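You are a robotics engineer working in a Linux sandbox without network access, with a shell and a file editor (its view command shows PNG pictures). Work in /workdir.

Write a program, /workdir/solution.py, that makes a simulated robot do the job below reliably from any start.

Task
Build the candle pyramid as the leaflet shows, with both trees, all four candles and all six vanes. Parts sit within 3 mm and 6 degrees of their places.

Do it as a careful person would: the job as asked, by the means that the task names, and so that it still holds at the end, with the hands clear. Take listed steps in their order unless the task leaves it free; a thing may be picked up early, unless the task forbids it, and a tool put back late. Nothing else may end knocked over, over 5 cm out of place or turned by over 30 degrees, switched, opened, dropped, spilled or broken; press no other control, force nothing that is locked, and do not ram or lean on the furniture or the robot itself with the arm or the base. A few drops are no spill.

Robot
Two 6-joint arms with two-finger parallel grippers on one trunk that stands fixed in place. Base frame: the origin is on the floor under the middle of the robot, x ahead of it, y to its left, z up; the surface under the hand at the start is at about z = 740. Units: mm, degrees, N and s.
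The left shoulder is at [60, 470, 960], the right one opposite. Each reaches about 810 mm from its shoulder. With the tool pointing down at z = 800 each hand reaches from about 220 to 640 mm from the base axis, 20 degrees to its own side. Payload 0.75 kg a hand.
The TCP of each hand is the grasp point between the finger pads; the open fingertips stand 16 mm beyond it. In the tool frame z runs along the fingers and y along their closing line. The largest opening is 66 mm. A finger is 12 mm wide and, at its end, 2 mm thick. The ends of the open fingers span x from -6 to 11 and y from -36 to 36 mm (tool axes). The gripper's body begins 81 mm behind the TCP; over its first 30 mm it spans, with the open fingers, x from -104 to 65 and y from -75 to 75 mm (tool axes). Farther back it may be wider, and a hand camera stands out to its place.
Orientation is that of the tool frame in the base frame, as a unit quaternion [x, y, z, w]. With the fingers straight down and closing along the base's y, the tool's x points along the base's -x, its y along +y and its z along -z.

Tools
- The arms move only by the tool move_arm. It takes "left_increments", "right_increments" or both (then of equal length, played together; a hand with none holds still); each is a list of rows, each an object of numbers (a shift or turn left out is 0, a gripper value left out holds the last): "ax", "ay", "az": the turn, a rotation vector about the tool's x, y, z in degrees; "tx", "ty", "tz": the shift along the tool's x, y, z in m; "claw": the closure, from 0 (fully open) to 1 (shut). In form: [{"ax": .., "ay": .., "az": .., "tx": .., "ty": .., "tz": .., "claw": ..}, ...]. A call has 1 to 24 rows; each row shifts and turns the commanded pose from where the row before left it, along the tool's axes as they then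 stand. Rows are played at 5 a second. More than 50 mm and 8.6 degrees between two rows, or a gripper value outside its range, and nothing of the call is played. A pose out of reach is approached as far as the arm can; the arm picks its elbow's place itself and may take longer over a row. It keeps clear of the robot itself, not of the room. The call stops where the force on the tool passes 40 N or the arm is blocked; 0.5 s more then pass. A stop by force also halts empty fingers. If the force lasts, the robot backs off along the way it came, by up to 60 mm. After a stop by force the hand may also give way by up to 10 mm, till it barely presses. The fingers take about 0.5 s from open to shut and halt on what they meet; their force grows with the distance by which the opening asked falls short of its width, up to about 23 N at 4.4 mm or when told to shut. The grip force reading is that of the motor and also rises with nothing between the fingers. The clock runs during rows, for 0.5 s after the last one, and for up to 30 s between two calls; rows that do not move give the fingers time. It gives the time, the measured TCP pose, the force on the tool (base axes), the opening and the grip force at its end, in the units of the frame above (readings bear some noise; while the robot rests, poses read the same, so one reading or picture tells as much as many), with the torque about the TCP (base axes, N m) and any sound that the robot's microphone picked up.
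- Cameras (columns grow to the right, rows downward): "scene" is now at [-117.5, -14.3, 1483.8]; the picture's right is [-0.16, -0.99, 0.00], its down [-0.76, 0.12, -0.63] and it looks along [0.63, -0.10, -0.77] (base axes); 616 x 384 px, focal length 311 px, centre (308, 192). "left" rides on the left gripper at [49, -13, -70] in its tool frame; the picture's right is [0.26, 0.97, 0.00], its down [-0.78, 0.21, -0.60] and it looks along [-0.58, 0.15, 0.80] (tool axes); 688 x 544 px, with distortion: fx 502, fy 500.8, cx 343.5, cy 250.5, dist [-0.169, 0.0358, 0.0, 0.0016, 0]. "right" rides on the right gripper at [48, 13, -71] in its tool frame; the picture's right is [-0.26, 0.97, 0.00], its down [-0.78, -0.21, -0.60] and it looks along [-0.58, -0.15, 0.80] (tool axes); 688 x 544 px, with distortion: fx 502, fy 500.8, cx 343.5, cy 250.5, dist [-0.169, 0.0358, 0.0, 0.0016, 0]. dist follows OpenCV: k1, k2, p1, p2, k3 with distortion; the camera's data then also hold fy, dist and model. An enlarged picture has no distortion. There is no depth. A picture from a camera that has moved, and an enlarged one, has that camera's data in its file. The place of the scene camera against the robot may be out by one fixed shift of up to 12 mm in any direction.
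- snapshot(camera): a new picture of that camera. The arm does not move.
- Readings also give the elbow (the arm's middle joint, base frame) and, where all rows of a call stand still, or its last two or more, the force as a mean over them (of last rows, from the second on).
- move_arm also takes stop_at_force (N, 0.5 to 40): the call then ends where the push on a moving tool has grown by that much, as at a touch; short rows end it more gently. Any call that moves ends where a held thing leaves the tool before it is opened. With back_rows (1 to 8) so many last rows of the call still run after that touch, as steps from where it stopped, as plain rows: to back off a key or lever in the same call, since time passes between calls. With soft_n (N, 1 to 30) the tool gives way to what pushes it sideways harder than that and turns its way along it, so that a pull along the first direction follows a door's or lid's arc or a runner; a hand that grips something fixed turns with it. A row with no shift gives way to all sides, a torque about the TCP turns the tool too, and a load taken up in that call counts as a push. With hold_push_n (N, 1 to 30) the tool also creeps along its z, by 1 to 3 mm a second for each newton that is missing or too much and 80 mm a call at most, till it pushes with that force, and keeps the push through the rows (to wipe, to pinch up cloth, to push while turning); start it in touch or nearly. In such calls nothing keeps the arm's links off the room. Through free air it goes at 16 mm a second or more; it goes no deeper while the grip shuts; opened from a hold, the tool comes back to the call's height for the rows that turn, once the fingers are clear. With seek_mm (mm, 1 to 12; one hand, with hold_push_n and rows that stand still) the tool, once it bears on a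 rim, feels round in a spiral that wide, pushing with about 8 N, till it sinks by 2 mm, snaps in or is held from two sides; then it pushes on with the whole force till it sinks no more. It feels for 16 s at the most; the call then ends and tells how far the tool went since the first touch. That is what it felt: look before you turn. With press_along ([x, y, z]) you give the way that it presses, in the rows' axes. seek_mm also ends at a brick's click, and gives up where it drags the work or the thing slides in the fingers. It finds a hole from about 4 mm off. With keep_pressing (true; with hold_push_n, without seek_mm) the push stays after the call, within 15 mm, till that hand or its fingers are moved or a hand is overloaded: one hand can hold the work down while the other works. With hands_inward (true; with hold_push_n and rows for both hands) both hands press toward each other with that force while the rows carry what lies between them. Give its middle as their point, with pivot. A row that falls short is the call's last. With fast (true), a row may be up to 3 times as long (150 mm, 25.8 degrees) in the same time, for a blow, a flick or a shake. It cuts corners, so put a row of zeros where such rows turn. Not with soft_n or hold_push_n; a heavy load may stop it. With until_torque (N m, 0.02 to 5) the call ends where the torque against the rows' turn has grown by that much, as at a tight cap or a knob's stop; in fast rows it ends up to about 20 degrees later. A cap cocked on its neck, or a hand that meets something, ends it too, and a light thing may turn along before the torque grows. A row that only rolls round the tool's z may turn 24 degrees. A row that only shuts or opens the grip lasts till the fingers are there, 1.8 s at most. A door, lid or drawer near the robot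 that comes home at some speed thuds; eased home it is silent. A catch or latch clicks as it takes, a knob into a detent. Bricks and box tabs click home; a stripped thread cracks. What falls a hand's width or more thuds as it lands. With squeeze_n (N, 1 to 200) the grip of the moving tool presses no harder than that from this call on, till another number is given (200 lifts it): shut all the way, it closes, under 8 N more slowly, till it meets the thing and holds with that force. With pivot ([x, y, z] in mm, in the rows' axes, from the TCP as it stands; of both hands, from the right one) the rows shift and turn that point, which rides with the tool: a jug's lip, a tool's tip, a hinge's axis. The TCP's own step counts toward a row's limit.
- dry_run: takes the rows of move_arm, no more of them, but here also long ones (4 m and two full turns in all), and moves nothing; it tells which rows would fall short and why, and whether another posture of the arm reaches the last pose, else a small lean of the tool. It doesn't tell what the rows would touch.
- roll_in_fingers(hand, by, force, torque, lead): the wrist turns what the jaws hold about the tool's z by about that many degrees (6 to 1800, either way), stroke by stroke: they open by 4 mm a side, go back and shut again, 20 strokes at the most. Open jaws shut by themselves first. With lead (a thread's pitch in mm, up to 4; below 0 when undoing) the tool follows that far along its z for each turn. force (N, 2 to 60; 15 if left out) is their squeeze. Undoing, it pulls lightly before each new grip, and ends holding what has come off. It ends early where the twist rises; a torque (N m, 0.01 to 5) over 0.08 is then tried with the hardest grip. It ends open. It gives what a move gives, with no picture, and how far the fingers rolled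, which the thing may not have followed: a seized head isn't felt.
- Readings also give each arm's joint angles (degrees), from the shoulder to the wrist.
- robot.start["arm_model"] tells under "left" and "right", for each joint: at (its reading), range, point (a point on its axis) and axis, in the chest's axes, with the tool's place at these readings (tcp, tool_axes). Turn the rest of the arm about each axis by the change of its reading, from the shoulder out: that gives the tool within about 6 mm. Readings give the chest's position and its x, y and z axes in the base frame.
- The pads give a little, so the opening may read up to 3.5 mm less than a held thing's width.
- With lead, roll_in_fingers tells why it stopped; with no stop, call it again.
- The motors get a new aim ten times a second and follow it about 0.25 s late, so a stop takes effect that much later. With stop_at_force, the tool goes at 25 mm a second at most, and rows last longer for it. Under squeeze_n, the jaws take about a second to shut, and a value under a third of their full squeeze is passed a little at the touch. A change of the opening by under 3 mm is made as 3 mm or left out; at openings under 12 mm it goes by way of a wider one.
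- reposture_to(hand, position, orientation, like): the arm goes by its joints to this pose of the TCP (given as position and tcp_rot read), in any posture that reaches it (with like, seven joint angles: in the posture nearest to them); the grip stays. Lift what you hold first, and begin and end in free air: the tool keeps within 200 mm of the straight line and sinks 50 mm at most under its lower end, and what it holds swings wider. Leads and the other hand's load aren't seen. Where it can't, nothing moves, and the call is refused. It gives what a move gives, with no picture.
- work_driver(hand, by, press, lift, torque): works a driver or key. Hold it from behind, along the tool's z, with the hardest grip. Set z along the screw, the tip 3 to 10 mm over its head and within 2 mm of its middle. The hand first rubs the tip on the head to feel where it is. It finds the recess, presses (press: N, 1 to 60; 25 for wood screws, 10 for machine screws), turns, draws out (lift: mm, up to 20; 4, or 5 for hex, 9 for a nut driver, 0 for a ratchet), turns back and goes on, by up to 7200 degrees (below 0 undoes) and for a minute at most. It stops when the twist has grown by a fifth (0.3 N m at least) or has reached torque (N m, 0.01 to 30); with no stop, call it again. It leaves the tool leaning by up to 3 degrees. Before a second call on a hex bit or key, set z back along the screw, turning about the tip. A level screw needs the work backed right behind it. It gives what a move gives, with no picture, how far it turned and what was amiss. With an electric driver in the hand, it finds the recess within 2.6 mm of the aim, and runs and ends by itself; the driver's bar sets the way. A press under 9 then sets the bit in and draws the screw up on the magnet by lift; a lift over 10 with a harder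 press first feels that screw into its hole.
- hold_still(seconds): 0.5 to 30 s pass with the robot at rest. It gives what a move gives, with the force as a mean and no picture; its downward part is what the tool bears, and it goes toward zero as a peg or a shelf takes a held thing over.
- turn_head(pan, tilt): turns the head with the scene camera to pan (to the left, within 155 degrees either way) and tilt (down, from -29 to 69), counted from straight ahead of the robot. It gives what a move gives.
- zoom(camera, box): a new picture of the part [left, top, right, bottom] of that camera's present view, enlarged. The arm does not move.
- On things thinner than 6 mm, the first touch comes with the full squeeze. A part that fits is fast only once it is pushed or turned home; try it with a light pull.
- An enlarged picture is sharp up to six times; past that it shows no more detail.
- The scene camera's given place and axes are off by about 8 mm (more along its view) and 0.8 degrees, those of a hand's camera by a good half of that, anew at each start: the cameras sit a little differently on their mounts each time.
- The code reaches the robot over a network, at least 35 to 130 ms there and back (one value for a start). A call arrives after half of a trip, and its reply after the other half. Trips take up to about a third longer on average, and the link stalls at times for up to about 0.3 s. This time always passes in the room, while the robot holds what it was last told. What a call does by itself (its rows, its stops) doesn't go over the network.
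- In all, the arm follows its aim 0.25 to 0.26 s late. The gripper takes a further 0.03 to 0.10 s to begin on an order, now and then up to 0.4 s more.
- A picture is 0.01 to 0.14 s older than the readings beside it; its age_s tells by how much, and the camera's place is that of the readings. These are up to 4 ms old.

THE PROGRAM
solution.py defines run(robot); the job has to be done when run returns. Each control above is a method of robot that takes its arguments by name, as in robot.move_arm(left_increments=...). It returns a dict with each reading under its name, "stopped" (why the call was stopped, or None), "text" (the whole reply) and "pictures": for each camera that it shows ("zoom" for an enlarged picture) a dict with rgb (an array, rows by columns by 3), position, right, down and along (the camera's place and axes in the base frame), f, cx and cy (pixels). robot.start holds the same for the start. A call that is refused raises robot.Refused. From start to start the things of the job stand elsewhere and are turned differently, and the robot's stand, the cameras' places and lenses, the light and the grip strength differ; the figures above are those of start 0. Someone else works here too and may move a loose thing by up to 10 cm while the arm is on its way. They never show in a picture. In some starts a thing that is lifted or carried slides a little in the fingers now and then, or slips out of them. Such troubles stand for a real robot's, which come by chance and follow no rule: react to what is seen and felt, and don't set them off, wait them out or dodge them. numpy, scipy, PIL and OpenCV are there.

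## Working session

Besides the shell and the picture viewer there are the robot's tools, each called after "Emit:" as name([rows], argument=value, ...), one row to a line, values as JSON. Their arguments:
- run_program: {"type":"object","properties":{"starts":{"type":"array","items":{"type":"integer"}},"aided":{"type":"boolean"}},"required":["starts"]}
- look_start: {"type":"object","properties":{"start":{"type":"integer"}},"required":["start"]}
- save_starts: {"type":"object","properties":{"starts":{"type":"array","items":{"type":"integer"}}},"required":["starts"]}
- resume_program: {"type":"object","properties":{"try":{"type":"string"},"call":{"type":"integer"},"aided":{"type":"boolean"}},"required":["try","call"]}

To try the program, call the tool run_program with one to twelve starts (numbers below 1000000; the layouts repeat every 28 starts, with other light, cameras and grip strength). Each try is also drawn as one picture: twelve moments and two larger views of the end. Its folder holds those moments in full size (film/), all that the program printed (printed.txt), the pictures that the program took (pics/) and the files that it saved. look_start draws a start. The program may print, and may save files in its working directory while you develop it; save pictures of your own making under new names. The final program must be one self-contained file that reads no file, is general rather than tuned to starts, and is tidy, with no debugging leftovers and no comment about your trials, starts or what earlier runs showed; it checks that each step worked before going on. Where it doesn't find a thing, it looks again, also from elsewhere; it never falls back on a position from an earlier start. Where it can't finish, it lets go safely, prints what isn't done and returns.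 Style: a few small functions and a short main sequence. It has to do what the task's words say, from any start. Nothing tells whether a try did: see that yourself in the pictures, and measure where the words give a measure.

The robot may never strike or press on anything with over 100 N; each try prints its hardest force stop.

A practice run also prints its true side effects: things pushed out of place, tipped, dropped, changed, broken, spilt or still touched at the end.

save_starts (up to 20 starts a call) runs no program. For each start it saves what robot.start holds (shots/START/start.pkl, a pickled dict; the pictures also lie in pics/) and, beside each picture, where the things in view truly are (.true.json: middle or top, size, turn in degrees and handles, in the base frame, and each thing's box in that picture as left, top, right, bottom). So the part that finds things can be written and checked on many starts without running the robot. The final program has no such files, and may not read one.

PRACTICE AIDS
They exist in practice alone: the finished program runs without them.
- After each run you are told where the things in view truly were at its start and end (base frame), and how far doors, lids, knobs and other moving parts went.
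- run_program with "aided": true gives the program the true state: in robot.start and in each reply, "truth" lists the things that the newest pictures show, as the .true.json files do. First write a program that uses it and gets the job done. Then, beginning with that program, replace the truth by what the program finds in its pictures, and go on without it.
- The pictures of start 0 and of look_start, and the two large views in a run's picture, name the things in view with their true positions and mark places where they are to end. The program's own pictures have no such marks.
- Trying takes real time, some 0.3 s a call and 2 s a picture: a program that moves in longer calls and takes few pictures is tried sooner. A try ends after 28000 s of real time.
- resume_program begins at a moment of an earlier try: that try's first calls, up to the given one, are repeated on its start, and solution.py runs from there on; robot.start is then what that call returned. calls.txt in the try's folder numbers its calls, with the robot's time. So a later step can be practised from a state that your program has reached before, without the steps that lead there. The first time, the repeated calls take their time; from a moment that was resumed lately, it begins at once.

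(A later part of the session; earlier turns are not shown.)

```bash
cd /workdir; cat src/d_vision.py src/e_kin.py
```

```text
# ---------------------------------------------------------------- pictures

def tones(rgb):
    """Brightness and two colour ratios, as logarithms."""
    r, g, b = np.log(np.moveaxis(rgb, -1, 0) + 4.0)
    return np.stack([(r + g + b) / 3, r - g, b - g], -1)


def colour_table():
    """For each tone of a fine grid, the chance that it belongs to each material."""
    tone = DIMMEST + TONE_STEP * np.moveaxis(np.indices(TONE_COUNT), 0, -1).reshape(-1, 3)
    density = np.zeros((len(tone), len(MATERIALS)))
    for material, mean, width, trend in COLOURS:
        away = tone - mean
        away[:, 1:] -= away[:, :1] * trend
        density[:, material] += (1 + np.sum((away / width) ** 2, 1) / 8) ** -5.5 / np.prod(width)
    return (density / (density.sum(1, keepdims=True) + 0.5)).astype(np.float32)


DIMMEST, TONE_STEP, TONE_COUNT = np.float32([2.2, -1.1, -1.3]), np.float32([0.08, 0.025, 0.025]), (44, 116, 66)
CHANCES = colour_table()


def colour_index(rgb):
    level = np.clip((tones(rgb) - DIMMEST) / TONE_STEP + 0.5, 0, np.float32(TONE_COUNT) - 1).astype(np.int32)
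    return (level[..., 0] * TONE_COUNT[1] + level[..., 1]) * TONE_COUNT[2] + level[..., 2]


def camera_pose(shot):
    pose = shift(*shot["position"])
    pose[:3, :3] = Rotation.from_matrix(np.c_[shot["right"], shot["down"], shot["along"]]).as_matrix()
    return pose


class Picture:
    """A picture without distortion and colour cast, taken by the camera whose frame is given."""

    def __init__(self, shot, camera, gain=1.0, grippers=()):
        self.camera, self.f, self.middle = camera, shot["f"], np.array([shot["cx"], shot["cy"]], float)
        self.grippers = list(grippers)
        rgb = shot["rgb"].astype(np.float32)
        if "dist" in shot:
            lens = np.array([[self.f, 0, shot["cx"]], [0, shot["fy"], shot["cy"]], [0, 0, 1]])
            self.middle = self.middle + 40
            ideal = np.array([[self.f, 0, self.middle[0]], [0, self.f, self.middle[1]], [0, 0, 1]])
            size = rgb.shape[1] + 80, rgb.shape[0] + 80
            maps = cv2.initUndistortRectifyMap(lens, np.array(shot["dist"], float), None, ideal, size, cv2.CV_32FC1)
            rgb = cv2.remap(rgb, *maps, cv2.INTER_LINEAR, borderValue=(20, 20, 20))
        else:
            self.middle = self.middle - 0.5
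        self.rgb = cv2.GaussianBlur(rgb * np.float32(gain), (0, 0), 0.6)
        self.size = np.array(rgb.shape[1::-1])

    def project(self, points):
        seen = carry(inverse(self.camera.pose), points)
        return self.middle + self.f * seen[..., :2] / np.maximum(seen[..., 2:], 1.0)

    def rays(self, pixels):
        flat = (np.asarray(pixels, float) - self.middle) / self.f
        return unit(np.concatenate([flat, np.ones(flat.shape[:-1] + (1,))], -1)) @ self.camera.pose[:3, :3].T

    def on_level(self, pixels, height):
        """Where the sight lines of some pixels meet a level plane."""
        eye, rays = self.camera.position, self.rays(pixels)
        return eye + rays * (height - eye[2]) / rays[..., 2:]

    def shows(self, pixels, margin=3):
        return np.all((pixels >= margin) & (pixels < self.size - 1 - margin), -1)

    def sample(self, pixels):
        pixels = pixels.astype(np.float32)
        return cv2.remap(self.rgb, pixels[..., 0], pixels[..., 1], cv2.INTER_LINEAR, borderValue=(20, 20, 20))

    def chances(self):
        return CHANCES[colour_index(self.rgb)]

    def scale(self, point):
        """Pixels to the mm at a point."""
        return self.f / max(np.linalg.norm(point - self.camera.position), 30.0)


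def step_down(chance, dark):
    """How much a chance falls at each place along lines, unless it is the robot that follows."""
    fall = np.maximum(chance[:, :-6], chance[:, 1:-5]) - np.minimum(chance[:, 5:-1], chance[:, 6:])
    return np.maximum(fall, 0) * (1 - np.maximum(dark[:, 5:-1], dark[:, 6:]))


class Outline:
    """Points on the outline of a body that nothing hides in a picture."""

    def __init__(self, picture, body, scene, most=260):
        self.picture, self.body = picture, body
        eye, pose = picture.camera.position, body.pose
        self.spacing = max(3.5 / picture.scale(body.centre), 12 * body.radius / most)
        edges = [solid.edges(carry(inverse(pose), eye), self.spacing) for solid in body.solids]
        solid = np.repeat(np.arange(len(edges)), [len(e) for e in edges])
        edges = np.vstack(edges)
        points = carry(pose, edges[:, :3])
        pixels = picture.project(points)
        shown = picture.shows(pixels) & ((points - eye) @ picture.camera.pose[:3, 2] > 15)
        edges, solid, points, pixels = edges[shown], solid[shown], points[shown], pixels[shown]
        along = unit(picture.project(points + 0.01 * edges[:, 3:6] @ pose[:3, :3].T) - pixels)
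        outward = picture.project(points + 0.01 * edges[:, 6:] @ pose[:3, :3].T) - pixels
        normals = along[:, ::-1] * [1, -1]
        normals *= np.where(np.sum(normals * outward, 1) < 0, -1, 1)[:, None]
        bodies = [body] + [other for other in scene + picture.grippers if other is not body]
        probes = np.vstack([pixels - 0.7 * normals, pixels + 2.0 * normals])
        depth, material, number = (a.reshape(2, -1) for a in cast(bodies, eye, picture.rays(probes)))
        slack = 1.0 + 8.0 / picture.scale(body.centre)
        clear = (number[0] == solid) & (depth[1] > np.linalg.norm(points - eye, axis=1) - slack)
        clear &= material[0] != material[1]
        self.points, self.normals, self.solid = edges[clear, :3], normals[clear], solid[clear]
        self.inner, self.outer = material[0][clear], material[1][clear]

    def pixels(self):
        return self.picture.project(carry(self.body.pose, self.points))

    def measure(self, width):
        """Looks across the outline, within width pixels, for the step from the body's colour to another."""
        pixels, count = self.pixels(), len(self.points)
        self.found, self.weight, self.hidden = pixels, np.zeros(count), np.zeros(count, bool)
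        if not count:
            return
        steps = np.arange(-int(width) - 3, int(width) + 4)
        line = pixels[:, None] + steps[:, None] * self.normals[:, None]
        side = self.normals[:, None, ::-1] * [1, -1]
        rgb = sum(self.picture.sample(line + k * side) for k in (-1, 0, 1)) / 3
        index, row = colour_index(rgb), np.arange(count)
        own, dark = CHANCES[index, self.inner[:, None]], CHANCES[index, ROBOT]
        dark = dark * ((self.inner < ROBOT) & (self.outer != ROBOT))[:, None]
        shade = 1 - rgb[..., 0] / (rgb[..., 0].max(1, keepdims=True) + 1)
        own = np.where(self.inner[:, None] == HOLE, np.minimum(2.5 * shade, 1), own)
        slope = np.linalg.norm(rgb[:, 2:] - rgb[:, :-2], axis=2)
        before, here, after = slope[:, 1:-3], slope[:, 2:-2], slope[:, 3:-1]
        behind = CHANCES[index, self.outer[:, None]] * (self.outer < ROBOT)[:, None]
        score = np.maximum(step_down(own, dark), 0.6 * step_down(behind[:, ::-1], dark[:, ::-1])[:, ::-1])
        score = score * here / (here + 8) * (here >= before) * (here > after)
        peak = np.argmax(score * np.exp(-(steps[3:-3] / (width + 1.0)) ** 2), 1)
        a, b, c = before[row, peak], here[row, peak], after[row, peak]
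        distance = steps[3:-3][peak] + np.clip(0.5 * (a - c) / np.minimum(a - 2 * b + c, -1e-6), -0.5, 0.5)
        self.found = pixels + distance[:, None] * self.normals
        self.weight = np.where(score[row, peak] > 0.15, score[row, peak], 0)
        self.hidden = dark[:, len(steps) // 2 - 2:len(steps) // 2 + 4].max(1) > 0.6

    def misses(self):
        return np.sum((self.found - self.pixels()) * self.normals, 1)

    def gradient(self, frame):
        """How the outline moves across itself, in pixels, for a nudge of the frame."""
        sign = self.body.rides_on(frame) - self.picture.camera.rides_on(frame)
        if not sign:
            return np.zeros((len(self.points), 6))
        camera, points = self.picture.camera.pose, carry(self.body.pose, self.points)
        seen = carry(inverse(camera), points)
        pull = np.c_[self.normals, -np.sum(self.normals * seen[:, :2], 1) / seen[:, 2]]
        pull = (pull * self.picture.f / seen[:, 2:]) @ camera[:3, :3].T
        return sign * np.c_[pull, np.radians(np.cross(points - frame.position, pull))]


# ---------------------------------------------------------------- fitting

def line_up(picture, outlines, reach, roll):
    """The turn of the camera that best lays the outlines on the picture's colours, and how well they then lie."""
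    pixels = np.vstack([o.pixels() for o in outlines])
    normals = np.vstack([o.normals for o in outlines])
    inner = np.concatenate([o.inner for o in outlines])
    if len(pixels) < 10:
        return np.zeros(6), 0.0
    shrink = max(1, int(reach / 14))
    chances = cv2.blur(picture.chances(), (shrink + 1, shrink + 1))[::shrink, ::shrink]
    span = int(reach / shrink) + 1
    chances = np.pad(chances, ((2 * span + 8,) * 2, (2 * span + 8,) * 2, (0, 0)))
    pick = np.linspace(0, len(pixels) - 1, min(len(pixels), 500)).astype(int)
    pixels, normals, inner = pixels[pick], normals[pick], inner[pick]
    middle, window = pixels.mean(0), np.arange(-span, span + 1)
    stride = np.degrees(1.5 * shrink / (pixels.std(0).max() + 1))
    top = -np.inf, None, None
    for angle in np.arange(-int(roll / stride), int(roll / stride) + 1) * stride:
        turned = ((pixels - middle) @ turn("z", angle)[:2, :2].T + middle) / shrink + 2 * span + 8
        score = 0.0
        for side in (1, -1):
            spot = np.rint(turned - side * 1.6 * normals).astype(int)
            u, v = np.clip(spot, span, np.array(chances.shape[1::-1]) - span - 1).T
            score = score + side * chances[v[:, None, None] + window[:, None], u[:, None, None] + window,
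                                           inner[:, None, None]].mean(0)
        score = score - 0.02 * (window[:, None] ** 2 + window ** 2) / span ** 2
        v, u = np.unravel_index(score.argmax(), score.shape)
        if score[v, u] > top[0]:
            top = score[v, u], angle, np.array([window[u], window[v]]) * shrink
    score, angle, slide = top
    moved = (pixels - middle) @ turn("z", angle)[:2, :2].T + middle + slide
    spin = Rotation.align_vectors(picture.rays(pixels), picture.rays(moved))[0]
    return np.r_[0, 0, 0, spin.as_rotvec(degrees=True)], score


def spread(shifts, turns):
    """The covariance of a pose from its standard deviations."""
    return np.diag(np.r_[np.ones(3) * shifts, np.ones(3) * turns] ** 2)


class Loose:
    """A frame that a fit may move, held to where it was expected by its covariance."""

    def __init__(self, frame, covariance):
        self.frame, self.home, self.covariance = frame, frame.local, covariance

    def strain(self):
        frame = self.frame
        return offset(frame.pose, self.home if frame.parent is None else frame.parent.pose @ self.home)

    def slopes(self, outline):
        return outline.gradient(self.frame)

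    def move(self, step):
        self.frame.pose = nudged(self.frame.pose, step)


def fit(pictures, bodies, scene, unknowns, widths=(8, 4, 2)):
    """Moves the unknowns till the bodies' outlines lie on the pictures' edges, and gives the outlines."""
    stiffness = block_diag(*(np.linalg.inv(unknown.covariance) for unknown in unknowns))
    ends = np.cumsum([len(unknown.covariance) for unknown in unknowns])
    for width in widths:
        outlines = [Outline(p, b, scene) for p in pictures for b in bodies if in_view(p, b)]
        outlines = [outline for outline in outlines if len(outline.points)]
        for outline in outlines:
            outline.measure(width)
        for _ in range(3):
            normal, push = stiffness.copy(), -stiffness @ np.concatenate([u.strain() for u in unknowns])
            for outline in outlines:
                miss, slopes = outline.misses(), np.hstack([u.slopes(outline) for u in unknowns])
                blur = np.hypot(0.5, 0.12 * outline.picture.scale(outline.body.centre))
                weight = outline.weight / (1 + (miss / max(0.35 * width, blur)) ** 2) ** 2
                weight = weight / (blur ** 2 * (2 + outline.weight.sum() / 30))
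                normal += slopes.T @ (weight[:, None] * slopes)
                push += slopes.T @ (weight * miss)
            for unknown, step in zip(unknowns, np.split(np.linalg.solve(normal, push), ends[:-1])):
                unknown.move(step)
    for unknown, variances in zip(unknowns, np.split(np.diag(np.linalg.inv(normal)), ends[:-1])):
        unknown.doubt = np.sqrt(variances)
    return outlines


def in_view(picture, body):
    seen = carry(inverse(picture.camera.pose), body.centre)
    margin = body.radius * 1.5 * picture.f / max(seen[2], 1.0)
    return seen[2] > -body.radius and (seen[2] < 1.5 * body.radius or picture.shows(picture.project(body.centre), -margin))


def agreement(outlines, body=None):
    """The share of the outline, where the robot doesn't hide it, that lies on an edge; and that many points."""
    hits = total = 0
    for outline in outlines:
        if body in (None, outline.body):
            limit = np.hypot(1.1, 0.3 * outline.picture.scale(outline.body.centre))
            close = (outline.weight > 0) & (np.abs(outline.misses()) < limit)
            hits, total = hits + close.sum(), total + (close | ~outline.hidden).sum()
    return hits / max(total, 1), hits


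# ---------------------------------------------------------------- searching

def silhouette(picture, solids, pose, shrink):
    """The polygon and material of each solid in a shrunken picture, the farthest first."""
    found = []
    for solid in (solid for solid in solids if solid.material != HOLE):
        points = carry(pose, solid.corners)
        pixels = np.clip((picture.project(points) + 0.5) / shrink - 0.5, -4000, 4000)
        found.append((np.linalg.norm(points.mean(0) - picture.camera.position) - points[:, 2].max(),
                      cv2.convexHull(pixels.astype(np.float32))[:, 0], solid.material))
    return [(polygon, material) for _, polygon, material in sorted(found, key=lambda entry: -entry[0])]


def paint(canvas, polygons, origin=0):
    for polygon, material in polygons:
        cv2.fillConvexPoly(canvas, np.rint((polygon - origin) * 8).astype(np.int32), material + 1, shift=3)
    return canvas


class Search:
    """Finds bodies in a picture by how well their silhouettes cover colour that nothing known explains."""

    def __init__(self, picture, scene, shrink, region=None):
        self.picture, self.shrink = picture, shrink
        self.grounds = [body for body in scene if body.solids[0].material in (BOARD, BASE)]
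        width, height = picture.size // shrink
        rgb = cv2.resize(picture.rgb[:height * shrink, :width * shrink], (width, height), interpolation=cv2.INTER_AREA)
        chances = CHANCES[colour_index(rgb)]
        self.evidence = (2 * chances - 1) * (1 - 0.7 * chances[..., ROBOT, None])
        if region is not None:
            pixels = shrink * (np.indices((width, height)).T[::4, ::4] + 2)
            inside = (inset(region, picture.on_level(pixels, TABLE)) > 0) & (picture.rays(pixels)[..., 2] < 0)
            self.evidence *= inside.repeat(4, 0).repeat(4, 1)[:height, :width, None]
        for body in scene:
            self.explain(body)

    def explain(self, body):
        """Takes the weight off the pixels that a known body covers, unless things may lie on it there."""
        solids = [solid for solid in body.solids if solid.material not in (BOARD, BASE)]
        if in_view(self.picture, body):
            polygons = silhouette(self.picture, solids, body.pose, self.shrink)
            covered = cv2.dilate(paint(np.zeros(self.evidence.shape[:2], np.uint8), polygons), np.ones((3, 3))) > 0
            self.evidence[covered] = np.minimum(self.evidence[covered], 0) * 0.3

    def seeds(self, material, size, count):
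        """Points on the table, or on what stands there, around which there is much of a material."""
        sigma = size * self.picture.f / self.shrink / (1.3 * (self.picture.camera.position[2] - TABLE))
        mass = cv2.GaussianBlur(np.maximum(self.evidence[..., material], 0), (0, 0), sigma)
        peaks = (mass >= cv2.dilate(mass, np.ones((int(sigma) * 2 + 1,) * 2))) & (mass > 0.08)
        pixels = np.argwhere(peaks)[np.argsort(-mass[peaks])[:count], ::-1] * self.shrink + self.shrink / 2
        eye, rays = self.picture.camera.position, self.picture.rays(pixels.reshape(-1, 2))
        return eye + rays * cast(self.grounds, eye, rays)[0][:, None]

    def match(self, body, pose, reach):
        """The area that the body explains when slid level by up to reach to its best place, and its pose there."""
        centre = carry(pose, body.middle)
        polygons, scale = silhouette(self.picture, body.solids, pose, self.shrink), self.picture.scale(centre) / self.shrink
        corners, span = np.vstack([polygon for polygon, _ in polygons]), int(np.ceil(reach * scale))
        low, high = np.floor(corners.min(0)).astype(int), np.ceil(corners.max(0)).astype(int) + 1
        if (high - low).max() > 700:
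            return 0.0, pose
        labels, score = paint(np.zeros((high - low)[::-1], np.uint8), polygons, low), 0.0
        for material in {material for _, material in polygons}:
            window = cut_out(self.evidence[..., material], low - span, high + span)
            score = score + cv2.matchTemplate(window, np.float32(labels == material + 1), cv2.TM_CCORR)
        v, u = np.unravel_index(score.argmax(), score.shape)
        moved = self.picture.on_level(self.picture.project(centre) + self.shrink * (np.array([u, v]) - span), centre[2])
        return score[v, u] / scale ** 2, shift(*(moved - centre)) @ pose

    def polish(self, body, pose, axes):
        """Turns a pose step by step about some of the body's axes, while the match gets better."""
        found, middle = self.match(body, pose, 6), shift(*body.middle)
        for step in (10, 5, 5, 2.5):
            for axis, way in itertools.product(axes, (step, -step)):
                found = best([found, self.match(body, found[1] @ middle @ turn(axis, way) @ inverse(middle), 5)])
        return found

    def poses(self, body, turns, seed, reach, count):
        """The best poses that differ clearly, out of some turns of a body that rests near a seed."""
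        tried = []
        for pose in turns:
            centre = carry(pose, body.middle)
            level = seed[2] + centre[2] - carry(pose, body.corners)[:, 2].min()
            there = self.picture.on_level(self.picture.project(seed), level)
            tried.append(self.match(body, shift(*(there - centre)) @ pose, reach))
        kept = []
        for score, pose in sorted(tried, key=lambda entry: -entry[0]):
            if len(kept) < count and all(apart(body, pose, other) > 14 for _, other in kept):
                kept.append(self.match(body, self.match(body, pose, reach)[1], reach / 3))
        return kept


def cut_out(image, low, high):
    """A window of an image, with a slight doubt where it reaches beyond."""
    window = np.full((high - low)[::-1], -0.1, np.float32)
    a, b = np.clip([low, high], 0, image.shape[::-1])
    if (b > a).all():
        window[a[1] - low[1]:b[1] - low[1], a[0] - low[0]:b[0] - low[0]] = image[a[1]:b[1], a[0]:b[0]]
    return window


def apart(body, one, two):
    """How far the shape of a body at one pose lies from that at another."""
    return cKDTree(carry(two, body.corners)).query(carry(one, body.corners))[0].max()


# ---------------------------------------------------------------- arm geometry

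SIDES = {"left": -1, "right": 1}
UPPER_ARM, CRANK, FOREARM, HAND = np.hypot(60, 300), np.degrees(np.arctan2(60, 300)), 300.0, 200.0
LOWEST_JOINTS = np.array([-170.0, -100, 17, -170, 9, -170])
HIGHEST_JOINTS = np.array([170.0, 67, 150, 170, 122, 170])


class Linkage:
    """The links and joints of an arm, from its shoulder out."""

    def __init__(self, side):
        self.side, self.shoulder = side, shift(60, -470 * SIDES[side], 960)

    def links(self, q):
        """The pose after each joint, and last that of the tool."""
        s, q = SIDES[self.side], np.moveaxis(q, -1, 0)
        steps = [self.shoulder @ turn("z", s * q[0]), turn("y", q[1]), shift(60, 0, 300) @ turn("y", q[2]),
                 shift(z=FOREARM) @ turn("z", s * q[3]), turn("y", q[4]), turn("z", s * q[5]), shift(z=HAND)]
        return list(itertools.accumulate(steps, np.matmul))

    def tool(self, q):
        return self.links(q)[-1]

    def jacobian(self, q, point):
        """The nudge of a frame at a point of the hand for one degree of each joint."""
        poses = self.links(q)[:6]
        axes = np.array([p[:3, 1] if k in (1, 2, 4) else SIDES[self.side] * p[:3, 2] for k, p in enumerate(poses)])
        return np.c_[np.radians(np.cross(axes, [point - p[:3, 3] for p in poses])), axes].T

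    def joints_for(self, poses):
        """Joint angles for tool poses, with the elbow up and the wrist bent forward; not a number if too far."""
        s, poses = SIDES[self.side], inverse(self.shoulder) @ poses
        x, y, z = np.moveaxis(poses[..., :3, 3] - HAND * poses[..., :3, 2], -1, 0)
        waist, out = np.arctan2(y, x), np.hypot(x, y)
        with np.errstate(invalid="ignore"):
            elbow = np.arccos((out ** 2 + z ** 2 - UPPER_ARM ** 2 - FOREARM ** 2) / (2 * UPPER_ARM * FOREARM))
        lean = np.arctan2(out, z) - np.arctan2(FOREARM * np.sin(elbow), UPPER_ARM + FOREARM * np.cos(elbow))
        cw, sw, cf, sf = np.cos(waist), np.sin(waist), np.cos(lean + elbow), np.sin(lean + elbow)
        forearm = np.array([[cw * cf, sw * cf, -sf], [-sw, cw, 0 * cw], [cw * sf, sw * sf, cf]])
        wrist = np.moveaxis(forearm, (0, 1), (-2, -1)) @ poses[..., :3, :3]
        q = [s * waist, lean, elbow, s * np.arctan2(wrist[..., 1, 2], wrist[..., 0, 2]),
             np.arccos(np.clip(wrist[..., 2, 2], -1, 1)), s * np.arctan2(wrist[..., 2, 1], -wrist[..., 2, 0])]
        return np.degrees(np.stack(q, -1)) + [0, -CRANK, CRANK, 0, 0, 0]

    def read(self, reply):
        """The joint angles of a reply, refined by the tool's pose, which is read more finely."""
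        q, pose = np.delete(reply[self.side + "_joint angles"], 2), shift(*reply[self.side + "_position"])
        pose[:3, :3] = Rotation.from_quat(reply[self.side + "_tcp_rot"]).as_matrix()
        trust = np.array([0.3, 0.3, 0.3, 0.8, 0.8, 0.8])
        slopes = np.vstack([trust[:, None] * self.jacobian(q, pose[:3, 3]), np.eye(6)])
        return q + np.linalg.lstsq(slopes, np.r_[trust * offset(pose, self.tool(q)), np.zeros(6)], rcond=None)[0]
```

```bash
cd /workdir; cat src/f_arm.py src/g_route.py
```

```text
# ---------------------------------------------------------------- arms

WIDEST, GIVE = 66.0, 4.5
FINGERTIP = np.array([3.5, 0.0, 16.0])


def gripper_bodies(opening, parent=None):
    return [Body("palm", SHAPES["palm"], np.eye(4), parent),
            Body("finger", SHAPES["left finger"], shift(y=opening / 2), parent),
            Body("finger", SHAPES["right finger"], shift(y=-opening / 2), parent)]


class Stance(Frame):
    """A hand as it stood at one reading, with its camera and its gripper."""

    def __init__(self, arm, joints, opening):
        super().__init__(np.eye(4))
        self.arm, self.joints, self.drift = arm, joints, arm.stance.drift if arm.stance else np.zeros(6)
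        self.camera = Frame(arm.mount, self)
        self.gripper = gripper_bodies(opening, self)
        poses = arm.true.links(joints + arm.errors)
        self.bodies = self.gripper + [Body("link", SHAPES["upper arm"], poses[1]), Body("link", SHAPES["forearm"], poses[2])]
        self.update()

    def update(self):
        self.local = nudged(self.arm.true.tool(self.joints + self.arm.errors), self.drift)
        self.camera.local = self.arm.mount


class Friction:
    """Learns how far each joint trails its command.

    The lag is a sum of an unknown offset of the commanded pose, a sag under the arm's weight, half of
    the friction's band against the way that the joint moves, and a rest that changes with the posture.
    After a great surprise the offset is learnt anew, as the robot shifts a command that it cannot reach.
    """
    NOISE = np.array([0.06, 0.09, 0.16, 0.17, 0.15, 0.18])

    def __init__(self, linkage, joints):
        self.linkage, self.anchor = linkage, linkage.tool(joints)[:3, 3]
        self.state = np.r_[np.zeros(6), np.ones(7), np.zeros(6)]
        self.doubt = np.diag(np.r_[3, 3, 10, 1, 1, 0.4, 0.1, np.full(6, 0.15), self.NOISE / 2] ** 2)

    def terms(self, q, ways):
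        poses = self.linkage.links(q)
        masses = [poses[2][:3, 3], poses[3][:3, 3], carry(poses[6], [-15, 0, -110]), poses[6][:3, 3]]
        elbow, wrist, hand, tool = (self.linkage.jacobian(q, point) for point in masses)
        weight = elbow[2] * [0, 0.033, 0, 0, 0, 0] + wrist[2] * [0, 0.116, 0.116, 0, 0, 0] + 0.163 * hand[2]
        band = np.abs(weight) * [0, 0.3, 0.15, 0, 0, 0] + [0.14, 0.05, 0.18, 0.16, 0.2, 0.15]
        return np.c_[np.linalg.solve(tool, lever(masses[3] - self.anchor)), weight * [0, 0.48, 0.26, 1.74, 1.14, 0],
                     np.diag(ways * band), np.eye(6)]

    def lag(self, q, ways):
        return self.terms(q, ways) @ self.state

    def learn(self, q, ways, lag, travel):
        fading = np.exp(-0.03 - travel / 20)
        self.state[-6:] *= fading
        self.doubt[-6:] *= fading
        self.doubt[:, -6:] *= fading
        self.doubt[-6:, -6:] += np.diag((1 - fading ** 2) * (0.7 * self.NOISE) ** 2)
        worst = np.max(np.abs(ways * (lag - self.lag(q, ways))) / self.NOISE)
        print(f"   surprise {worst:.1f} travel {travel:.0f}") if worst > 9 else 0  #D
        self.doubt[:6, :6] += np.clip((worst / 6) ** 2 - 1, 0, 25) * spread(2, 0.5)
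        for k, terms, seen, noise, way in zip(range(-6, 0), self.terms(q, ways), lag, self.NOISE, ways):
            surprise = abs(way) * (seen - terms @ self.state)
            self.doubt[k, k] += max(surprise ** 2 / 4 - terms @ self.doubt @ terms - noise ** 2, 0)
            gain = abs(way) * self.doubt @ terms / (terms @ self.doubt @ terms + noise ** 2)
            self.state += gain * surprise
            self.doubt -= np.outer(gain, terms @ self.doubt)


class Arm:
    """Knows where its hand truly is, and leads it there against the friction in the joints."""

    def __init__(self, robot, side, reply, shot):
        self.robot, self.side = robot, side
        self.load = self.stance = self.other = None
        self.nominal, self.true, self.errors = Linkage(side), Linkage(side), np.zeros(6)
        self.mount = inverse(self.nominal.tool(self.nominal.read(reply))) @ camera_pose(shot)
        self.rest = self.nominal.joints_for(shift(280, -540 * SIDES[side], 1100) @ turn("y", 180))
        self.note(reply)
        self.start_afresh()

    def start_afresh(self):
        """Takes the present pose for the commanded one, which the robot does not tell."""
        self.command, self.friction = self.stance.joints, Friction(self.nominal, self.stance.joints)

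    @property
    def pose(self):
        return self.stance.pose

    @property
    def joints(self):
        return self.stance.joints + self.errors

    def note(self, reply):
        self.opening, self.force = reply[self.side + "_opening"], np.array(reply[self.side + "_contact_force"])
        self.stance = Stance(self, self.nominal.read(reply), self.opening)
        if self.load is not None:
            self.load.parent = self.stance

    def joints_at(self, poses):
        """The true joint angles that put the hand at poses near its present one."""
        spin = Rotation.from_rotvec(-self.stance.drift[3:], degrees=True).as_matrix()
        poses = np.array(poses)
        poses[..., :3, :3], poses[..., :3, 3] = spin @ poses[..., :3, :3], poses[..., :3, 3] - self.stance.drift[:3]
        return self.true.joints_for(poses)

    def rows_to(self, command, stride, ease=False):
        way = np.linspace(self.command, command, 7)
        poses = self.nominal.tool(way)
        steps = np.array([offset(b, a) for a, b in zip(poses, poses[1:])])
        count = int(6 * max(np.linalg.norm(steps[:, :3], axis=1).max() / stride,
                            np.linalg.norm(steps[:, 3:], axis=1).max() / 7.5, np.abs(way[1] - way[0]).max() / 11)) + 1
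        shares = np.r_[np.arange(count), [count - 0.45, count - 0.15] if ease and count > 1 else [], count] / count
        poses, self.command = self.nominal.tool(way[0] + shares[:, None] * (command - way[0])), command
        steps = [offset(inverse(a) @ b, np.eye(4)) / [1000, 1000, 1000, 1, 1, 1] for a, b in zip(poses, poses[1:])]
        return [dict(zip(("tx", "ty", "tz", "ax", "ay", "az"), step.tolist())) for step in steps]

    def play(self, rows):
        for first in range(0, len(rows), 24):
            reply = self.robot.move_arm(**{self.side + "_increments": rows[first:first + 24]})
            self.note(reply)
            self.other.note(reply)
            if reply["stopped"]:
                self.start_afresh()
                raise Trouble(f"the {self.side} arm was stopped: {reply['stopped']}")

    def follow(self, path, free=True, stride=42.0):
        """Goes through joint angles. In free air it learns how the joints trail."""
        if not np.isfinite(path).all():
            raise Trouble(f"the {self.side} arm cannot reach there")
        rows, start = [], self.stance.joints
        last, path = start, np.array(path) - self.errors
        for k, joints in enumerate(path):
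            ways = np.sign(joints - last) * (np.abs(joints - last) > (0.025, 0.025, 0.04, 0.1, 0.1, 0.1))
            rows += self.rows_to(joints + self.friction.lag(joints, ways), stride, k == len(path) - 1)
            last = np.where(ways, joints, last)
        self.play(rows + [{}, {}])
        now = self.stance.joints
        if np.linalg.norm(offset(*self.nominal.tool(np.array([now, path[-1]]))) * [1, 1, 1, 5, 5, 5]) > 45:
            self.start_afresh()
            raise Trouble(f"the {self.side} arm did not get where it was sent")
        if free:
            self.friction.learn(now, ways, self.command - now, np.abs(now - start).max())

    def line(self, goal, stride=8.0, free=True):
        """Goes straight to a pose near by."""
        step = offset(goal, self.pose)
        count = int(max(np.linalg.norm(step[:3]) / stride, np.linalg.norm(step[3:]) / 4)) + 1
        self.follow(self.joints_at([nudged(self.pose, step * (k + 1) / count) for k in range(count)]), free)

    def miss(self, goal, point=(0, 0, 0)):
        """The nudge about a point of the hand that is still wanting."""
        return offset(goal @ shift(*point), self.pose @ shift(*point))

    def settle(self, goal, point=(0, 0, 0), slack=(1.0, 1.0, 1.2), free=True):
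        """Goes to a pose near by, and again if a point of the hand misses its place by more than the slack."""
        for _ in range(4):
            self.line(goal, free=free)
            print(f"      feed settle miss {self.miss(goal, point).round(1)}")  #D
            if np.linalg.norm(self.miss(goal, point)[:3] / slack) < 1:
                break

    def feed(self, goal, way, point=(0, 0, 0), beyond=0.0, patience=3):
        """Steps along a way to a goal, or presses a little beyond it; gives how far short of the goal it stays.

        Where the hand or its load is held up, it keeps pressing lightly and works round the line in a small spiral.
        """
        aim = short = self.miss(goal, point)[:3] @ way
        aside, stalls = np.zeros(3), 0
        for step in (3, 2.5, 2.5, *[4] * 60):
            aim, before = max(aim - step, short - GIVE - min(stalls, 4) / 2, -beyond), short
            stir = 0.5 * np.sqrt(max(stalls - 1, 0)) * np.cross(way, turn("z", 137.5 * stalls)[:3, 0])
            self.line(shift(*aside + stir - way * aim) @ goal, free=False)
            miss = self.miss(goal, point)[:3]
            short = miss @ way
            print(f"      feed aim {aim:.1f} miss {self.miss(goal, point).round(1)} F {self.force}")  #D
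            stalls = stalls + 1 if before - short < 0.7 and short - aim > 1.5 else 0
            aside = aside + 0.7 * (miss + stir - way * short) if short - aim > 1.8 else aside / 2
            if stalls > (patience if short > 2.5 else 1) or (aim == -beyond and short < 1.4):
                break
        return short

    def has_lost_load(self):
        return self.load is not None and self.opening < min(self.held_opening - 1.0, 1.5)

    def check_load(self):
        if self.has_lost_load():
            raise Trouble(f"the {self.load.name} has slipped out of the fingers")

    def open_to(self, opening):
        self.play([{"claw": float(np.clip(1 - opening / WIDEST, 0, 1))}])


class Calibration:
    """The errors of an arm's joint readings, its camera's mount and its shoulder, as the unknown of a fit."""
    covariance = block_diag(2.5 ** 2 * np.eye(6), spread(3.5, 0.5), spread(3.5, [0.3, 0.3, 0.01]))

    def __init__(self, arm):
        self.arm, self.home, self.stances = arm, arm.mount, {}

    def add(self, stance, camera, doubt):
        """Takes in where the camera was found to be at one more stance."""
        self.stances[stance] = camera, np.diag(doubt ** -2.0)
        for _ in range(3):
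            normal = np.linalg.inv(self.covariance)
            push = -normal @ self.strain()
            for each, (seen, weight) in self.stances.items():
                each.update()
                slopes = self.effect(each)
                normal += slopes.T @ weight @ slopes
                push += slopes.T @ weight @ offset(seen, each.camera.pose)
            self.move(np.linalg.solve(normal, push))

    def effect(self, stance):
        """The nudge of the camera at a stance for a unit of each error."""
        eye, axes, linkage = stance.camera.position, stance.pose[:3, :3], self.arm.true
        return np.c_[linkage.jacobian(stance.joints + self.arm.errors, eye), block_diag(axes, axes),
                     lever(eye - linkage.shoulder[:3, 3])]

    def strain(self):
        arm = self.arm
        return np.r_[arm.errors, offset(arm.mount, self.home), offset(arm.true.shoulder, arm.nominal.shoulder)]

    def slopes(self, outline):
        stance = outline.picture.camera.parent
        if stance not in self.stances:
            return np.zeros((len(outline.points), len(self.covariance)))
        return outline.gradient(stance.camera) @ self.effect(stance)

    def move(self, step):
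        arm = self.arm
        arm.errors, arm.mount = arm.errors + step[:6], nudged(arm.mount, step[6:12])
        arm.true.shoulder = nudged(arm.true.shoulder, step[12:])
        for stance in {*self.stances, arm.stance}:
            stance.update()


class Drift:
    """What is left of the error of one stance, as the unknown of a fit."""

    def __init__(self, stance, covariance):
        self.stance, self.covariance = stance, covariance

    def strain(self):
        return self.stance.drift

    def slopes(self, outline):
        return outline.gradient(self.stance)

    def move(self, step):
        self.stance.drift = self.stance.drift + step
        self.stance.update()


# ---------------------------------------------------------------- moving without touching

STANDOFF, LIFT, HOVER = 50.0, 35.0, 18.0


def finger_balls():
    """Balls (x, y, z, radius) that fill a finger."""
    balls, z = [], 14.5
    while z > -70:
        left, right, inner, outer = (np.interp(z, FINGER[:, 0], column) for column in FINGER[:, 1:].T)
        radius = (outer - inner) / 2
        count = int((right - left - 2 * radius) / max(1.4 * radius, 3)) + 2
        balls += [(x, inner + radius, z, radius) for x in np.linspace(left + radius, right - radius, count)]
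        z -= max(1.1 * radius, 3)
    return np.array(balls)


FINGER_BALLS = finger_balls()
PALM_BALLS = np.array([*((x, y, -86, 18) for x in (-8, 8) for y in np.linspace(-63, 63, 7)),
                       *((x, y, -83, 15) for x in (32, 52) for y in (-13, 13)),
                       (-12, 0, -110, 36), (0, 0, -150, 39), (0, 0, -195, 40), (-60, 0, -120, 31), (-90, 0, -114, 31)])
HAND_BALLS = np.vstack([FINGER_BALLS, FINGER_BALLS * [1, -1, 1, 1], PALM_BALLS])
SPREADING = np.outer(np.repeat([0.5, -0.5, 0], [len(FINGER_BALLS), len(FINGER_BALLS), len(PALM_BALLS)]), [0, 1, 0, 0])
FOREARM_BALLS = np.array([(0, 0, z, 44) for z in range(60, 281, 44)])


def hand_balls(opening):
    return HAND_BALLS + np.multiply.outer(opening, SPREADING)


def body_balls(body, pose):
    """Small balls that cover a body at a pose."""
    axes = [np.linspace(a, b, int((b - a) / 7) + 2) for a, b in zip(body.corners.min(0) + 2, body.corners.max(0) - 2)]
    points = np.stack(np.meshgrid(*axes), -1).reshape(-1, 3)
    points = points[np.min([solid.distance(points) for solid in body.solids], 0) < 2]
    return np.c_[carry(pose, points), np.full(len(points), 2.5)]


def burden(arm, wider=0.0):
    """Balls that cover a hand and what it holds."""
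    load = [] if arm.load is None else [body_balls(arm.load, arm.load.local)]
    return np.vstack([hand_balls(arm.opening + wider), *load])


def room_at(arm, joints, balls, obstacles, limit=15.0):
    """The free room round the balls of a hand and its forearm, for each set of joint angles."""
    poses = arm.true.links(joints)
    return np.minimum(gaps(obstacles, poses[-1], balls, limit), gaps(obstacles, poses[2], FOREARM_BALLS, limit))


def awkwardness(joints):
    """Grows from zero as joints come near the ends of their ranges; endless beyond them."""
    spare = np.minimum(joints - LOWEST_JOINTS, HIGHEST_JOINTS - joints)
    cost = np.sum(np.maximum(1 - spare / [20, 8, 22, 70, 22, 50], 0) ** 2, -1)
    return np.where(np.all(spare > 0, -1), cost, np.inf)


def ways_round(start, goal):
    """Paths in joint angles: the straight one, then ever higher and more crooked ones."""
    yield [goal]
    rise, chance = np.array([0, -1.0, 0, 0, 0, 0]), np.random.default_rng(0)
    for lift in (5, 10, 17, 25, 35):
        yield [(start + goal) / 2 + lift * rise, goal]
        yield [start + lift * rise, goal]
        yield [goal + lift * rise, goal]
        yield [start + lift * rise, goal + lift * rise, goal]
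    for wide in np.linspace(5, 30, 60):
        yield [*(q + 20 * rise + wide * chance.normal(size=6) * [0.5, 0.5, 0.7, 1, 1, 1] for q in (start, goal)), goal]


def direct_route(arm, start, goal, balls, obstacles, margin):
    """A path that keeps the margin from all obstacles, except as far as its ends are nearer to them; or none."""
    ends = room_at(arm, np.array([start, goal]), balls, obstacles, margin)
    for path in ways_round(start, goal):
        if len(path) > 1 and not np.isfinite(awkwardness(np.array(path[:-1]))).all():
            continue
        steps = np.vstack([np.linspace(a, b, int(np.abs(b - a) @ [10, 10, 8, 4, 4, 2] / 14) + 2)
                           for a, b in zip([start, *path], path)])
        tips = arm.true.tool(steps)[:, :3, 3]
        needed = np.minimum(*(end - 2 + 0.3 * np.linalg.norm(tips - tip, axis=1) for end, tip in zip(ends, tips[[0, -1]])))
        needed = np.minimum(needed, margin - 0.1)
        if all(np.all(room_at(arm, steps[k::4], balls, obstacles, margin) >= needed[k::4]) for k in range(min(4, len(steps)))):
            return path
    return None


def way_out(arm, joints, balls, obstacles):
    """The roomiest way of short shifts that leads a hand out of a narrow place, in joint angles."""
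    shifts = shift(*np.array(list(itertools.product((-14, 0, 14), repeat=3))).T)
    ways = [[joints]]
    for _ in range(9):
        ends = arm.true.joints_for(chain(shifts, arm.true.tool(np.array([way[-1] for way in ways]))))
        ways = [way + [end] for way, end in zip(ways * len(shifts), ends) if np.isfinite(awkwardness(end))] or ways
        ways = np.array(ways)[np.unique(np.array(ways)[:, -1].round(2), axis=0, return_index=True)[1]]
        rooms = room_at(arm, ways[:, 1:], balls, obstacles, 45)
        ways = [list(way) for way in ways[np.argsort(-2 * rooms.min(1) - rooms[:, -1])[:8]]]
        if rooms[:, -1].max() > 40:
            break
    return ways[0][1:]


def route(arm, start, goal, balls, obstacles, margin):
    """A free path between two postures, by a way out of either if they are hemmed in."""
    path = direct_route(arm, start, goal, balls, obstacles, margin)
    if path is not None:
        return path
    out, back = (way_out(arm, end, balls, obstacles) for end in (start, goal))
    path = direct_route(arm, out[-1], back[-1], balls, obstacles, 0.7 * margin) if out and back else None
    if path is None:
        raise Trouble(f"there is no free way for the {arm.side} arm")
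    return out + path + back[-2::-1] + [goal]


def viewpoints(arm, point, distance, obstacles, margin):
    """Joint angles with free room round them from which the hand's camera looks at a point."""
    cameras = chain(shift(*point), turn("z", np.arange(0, 360, 24)), turn("y", 180 - np.array([8, 22, 36, 50, 64])),
                    turn("z", np.arange(0, 360, 30)), turn("x", 4) @ shift(z=-distance))
    joints = arm.true.joints_for(cameras @ inverse(arm.mount))
    joints = joints[awkwardness(joints) < 0.25]
    return joints[room_at(arm, joints, hand_balls(WIDEST), obstacles, margin) >= margin] if len(joints) else joints
```

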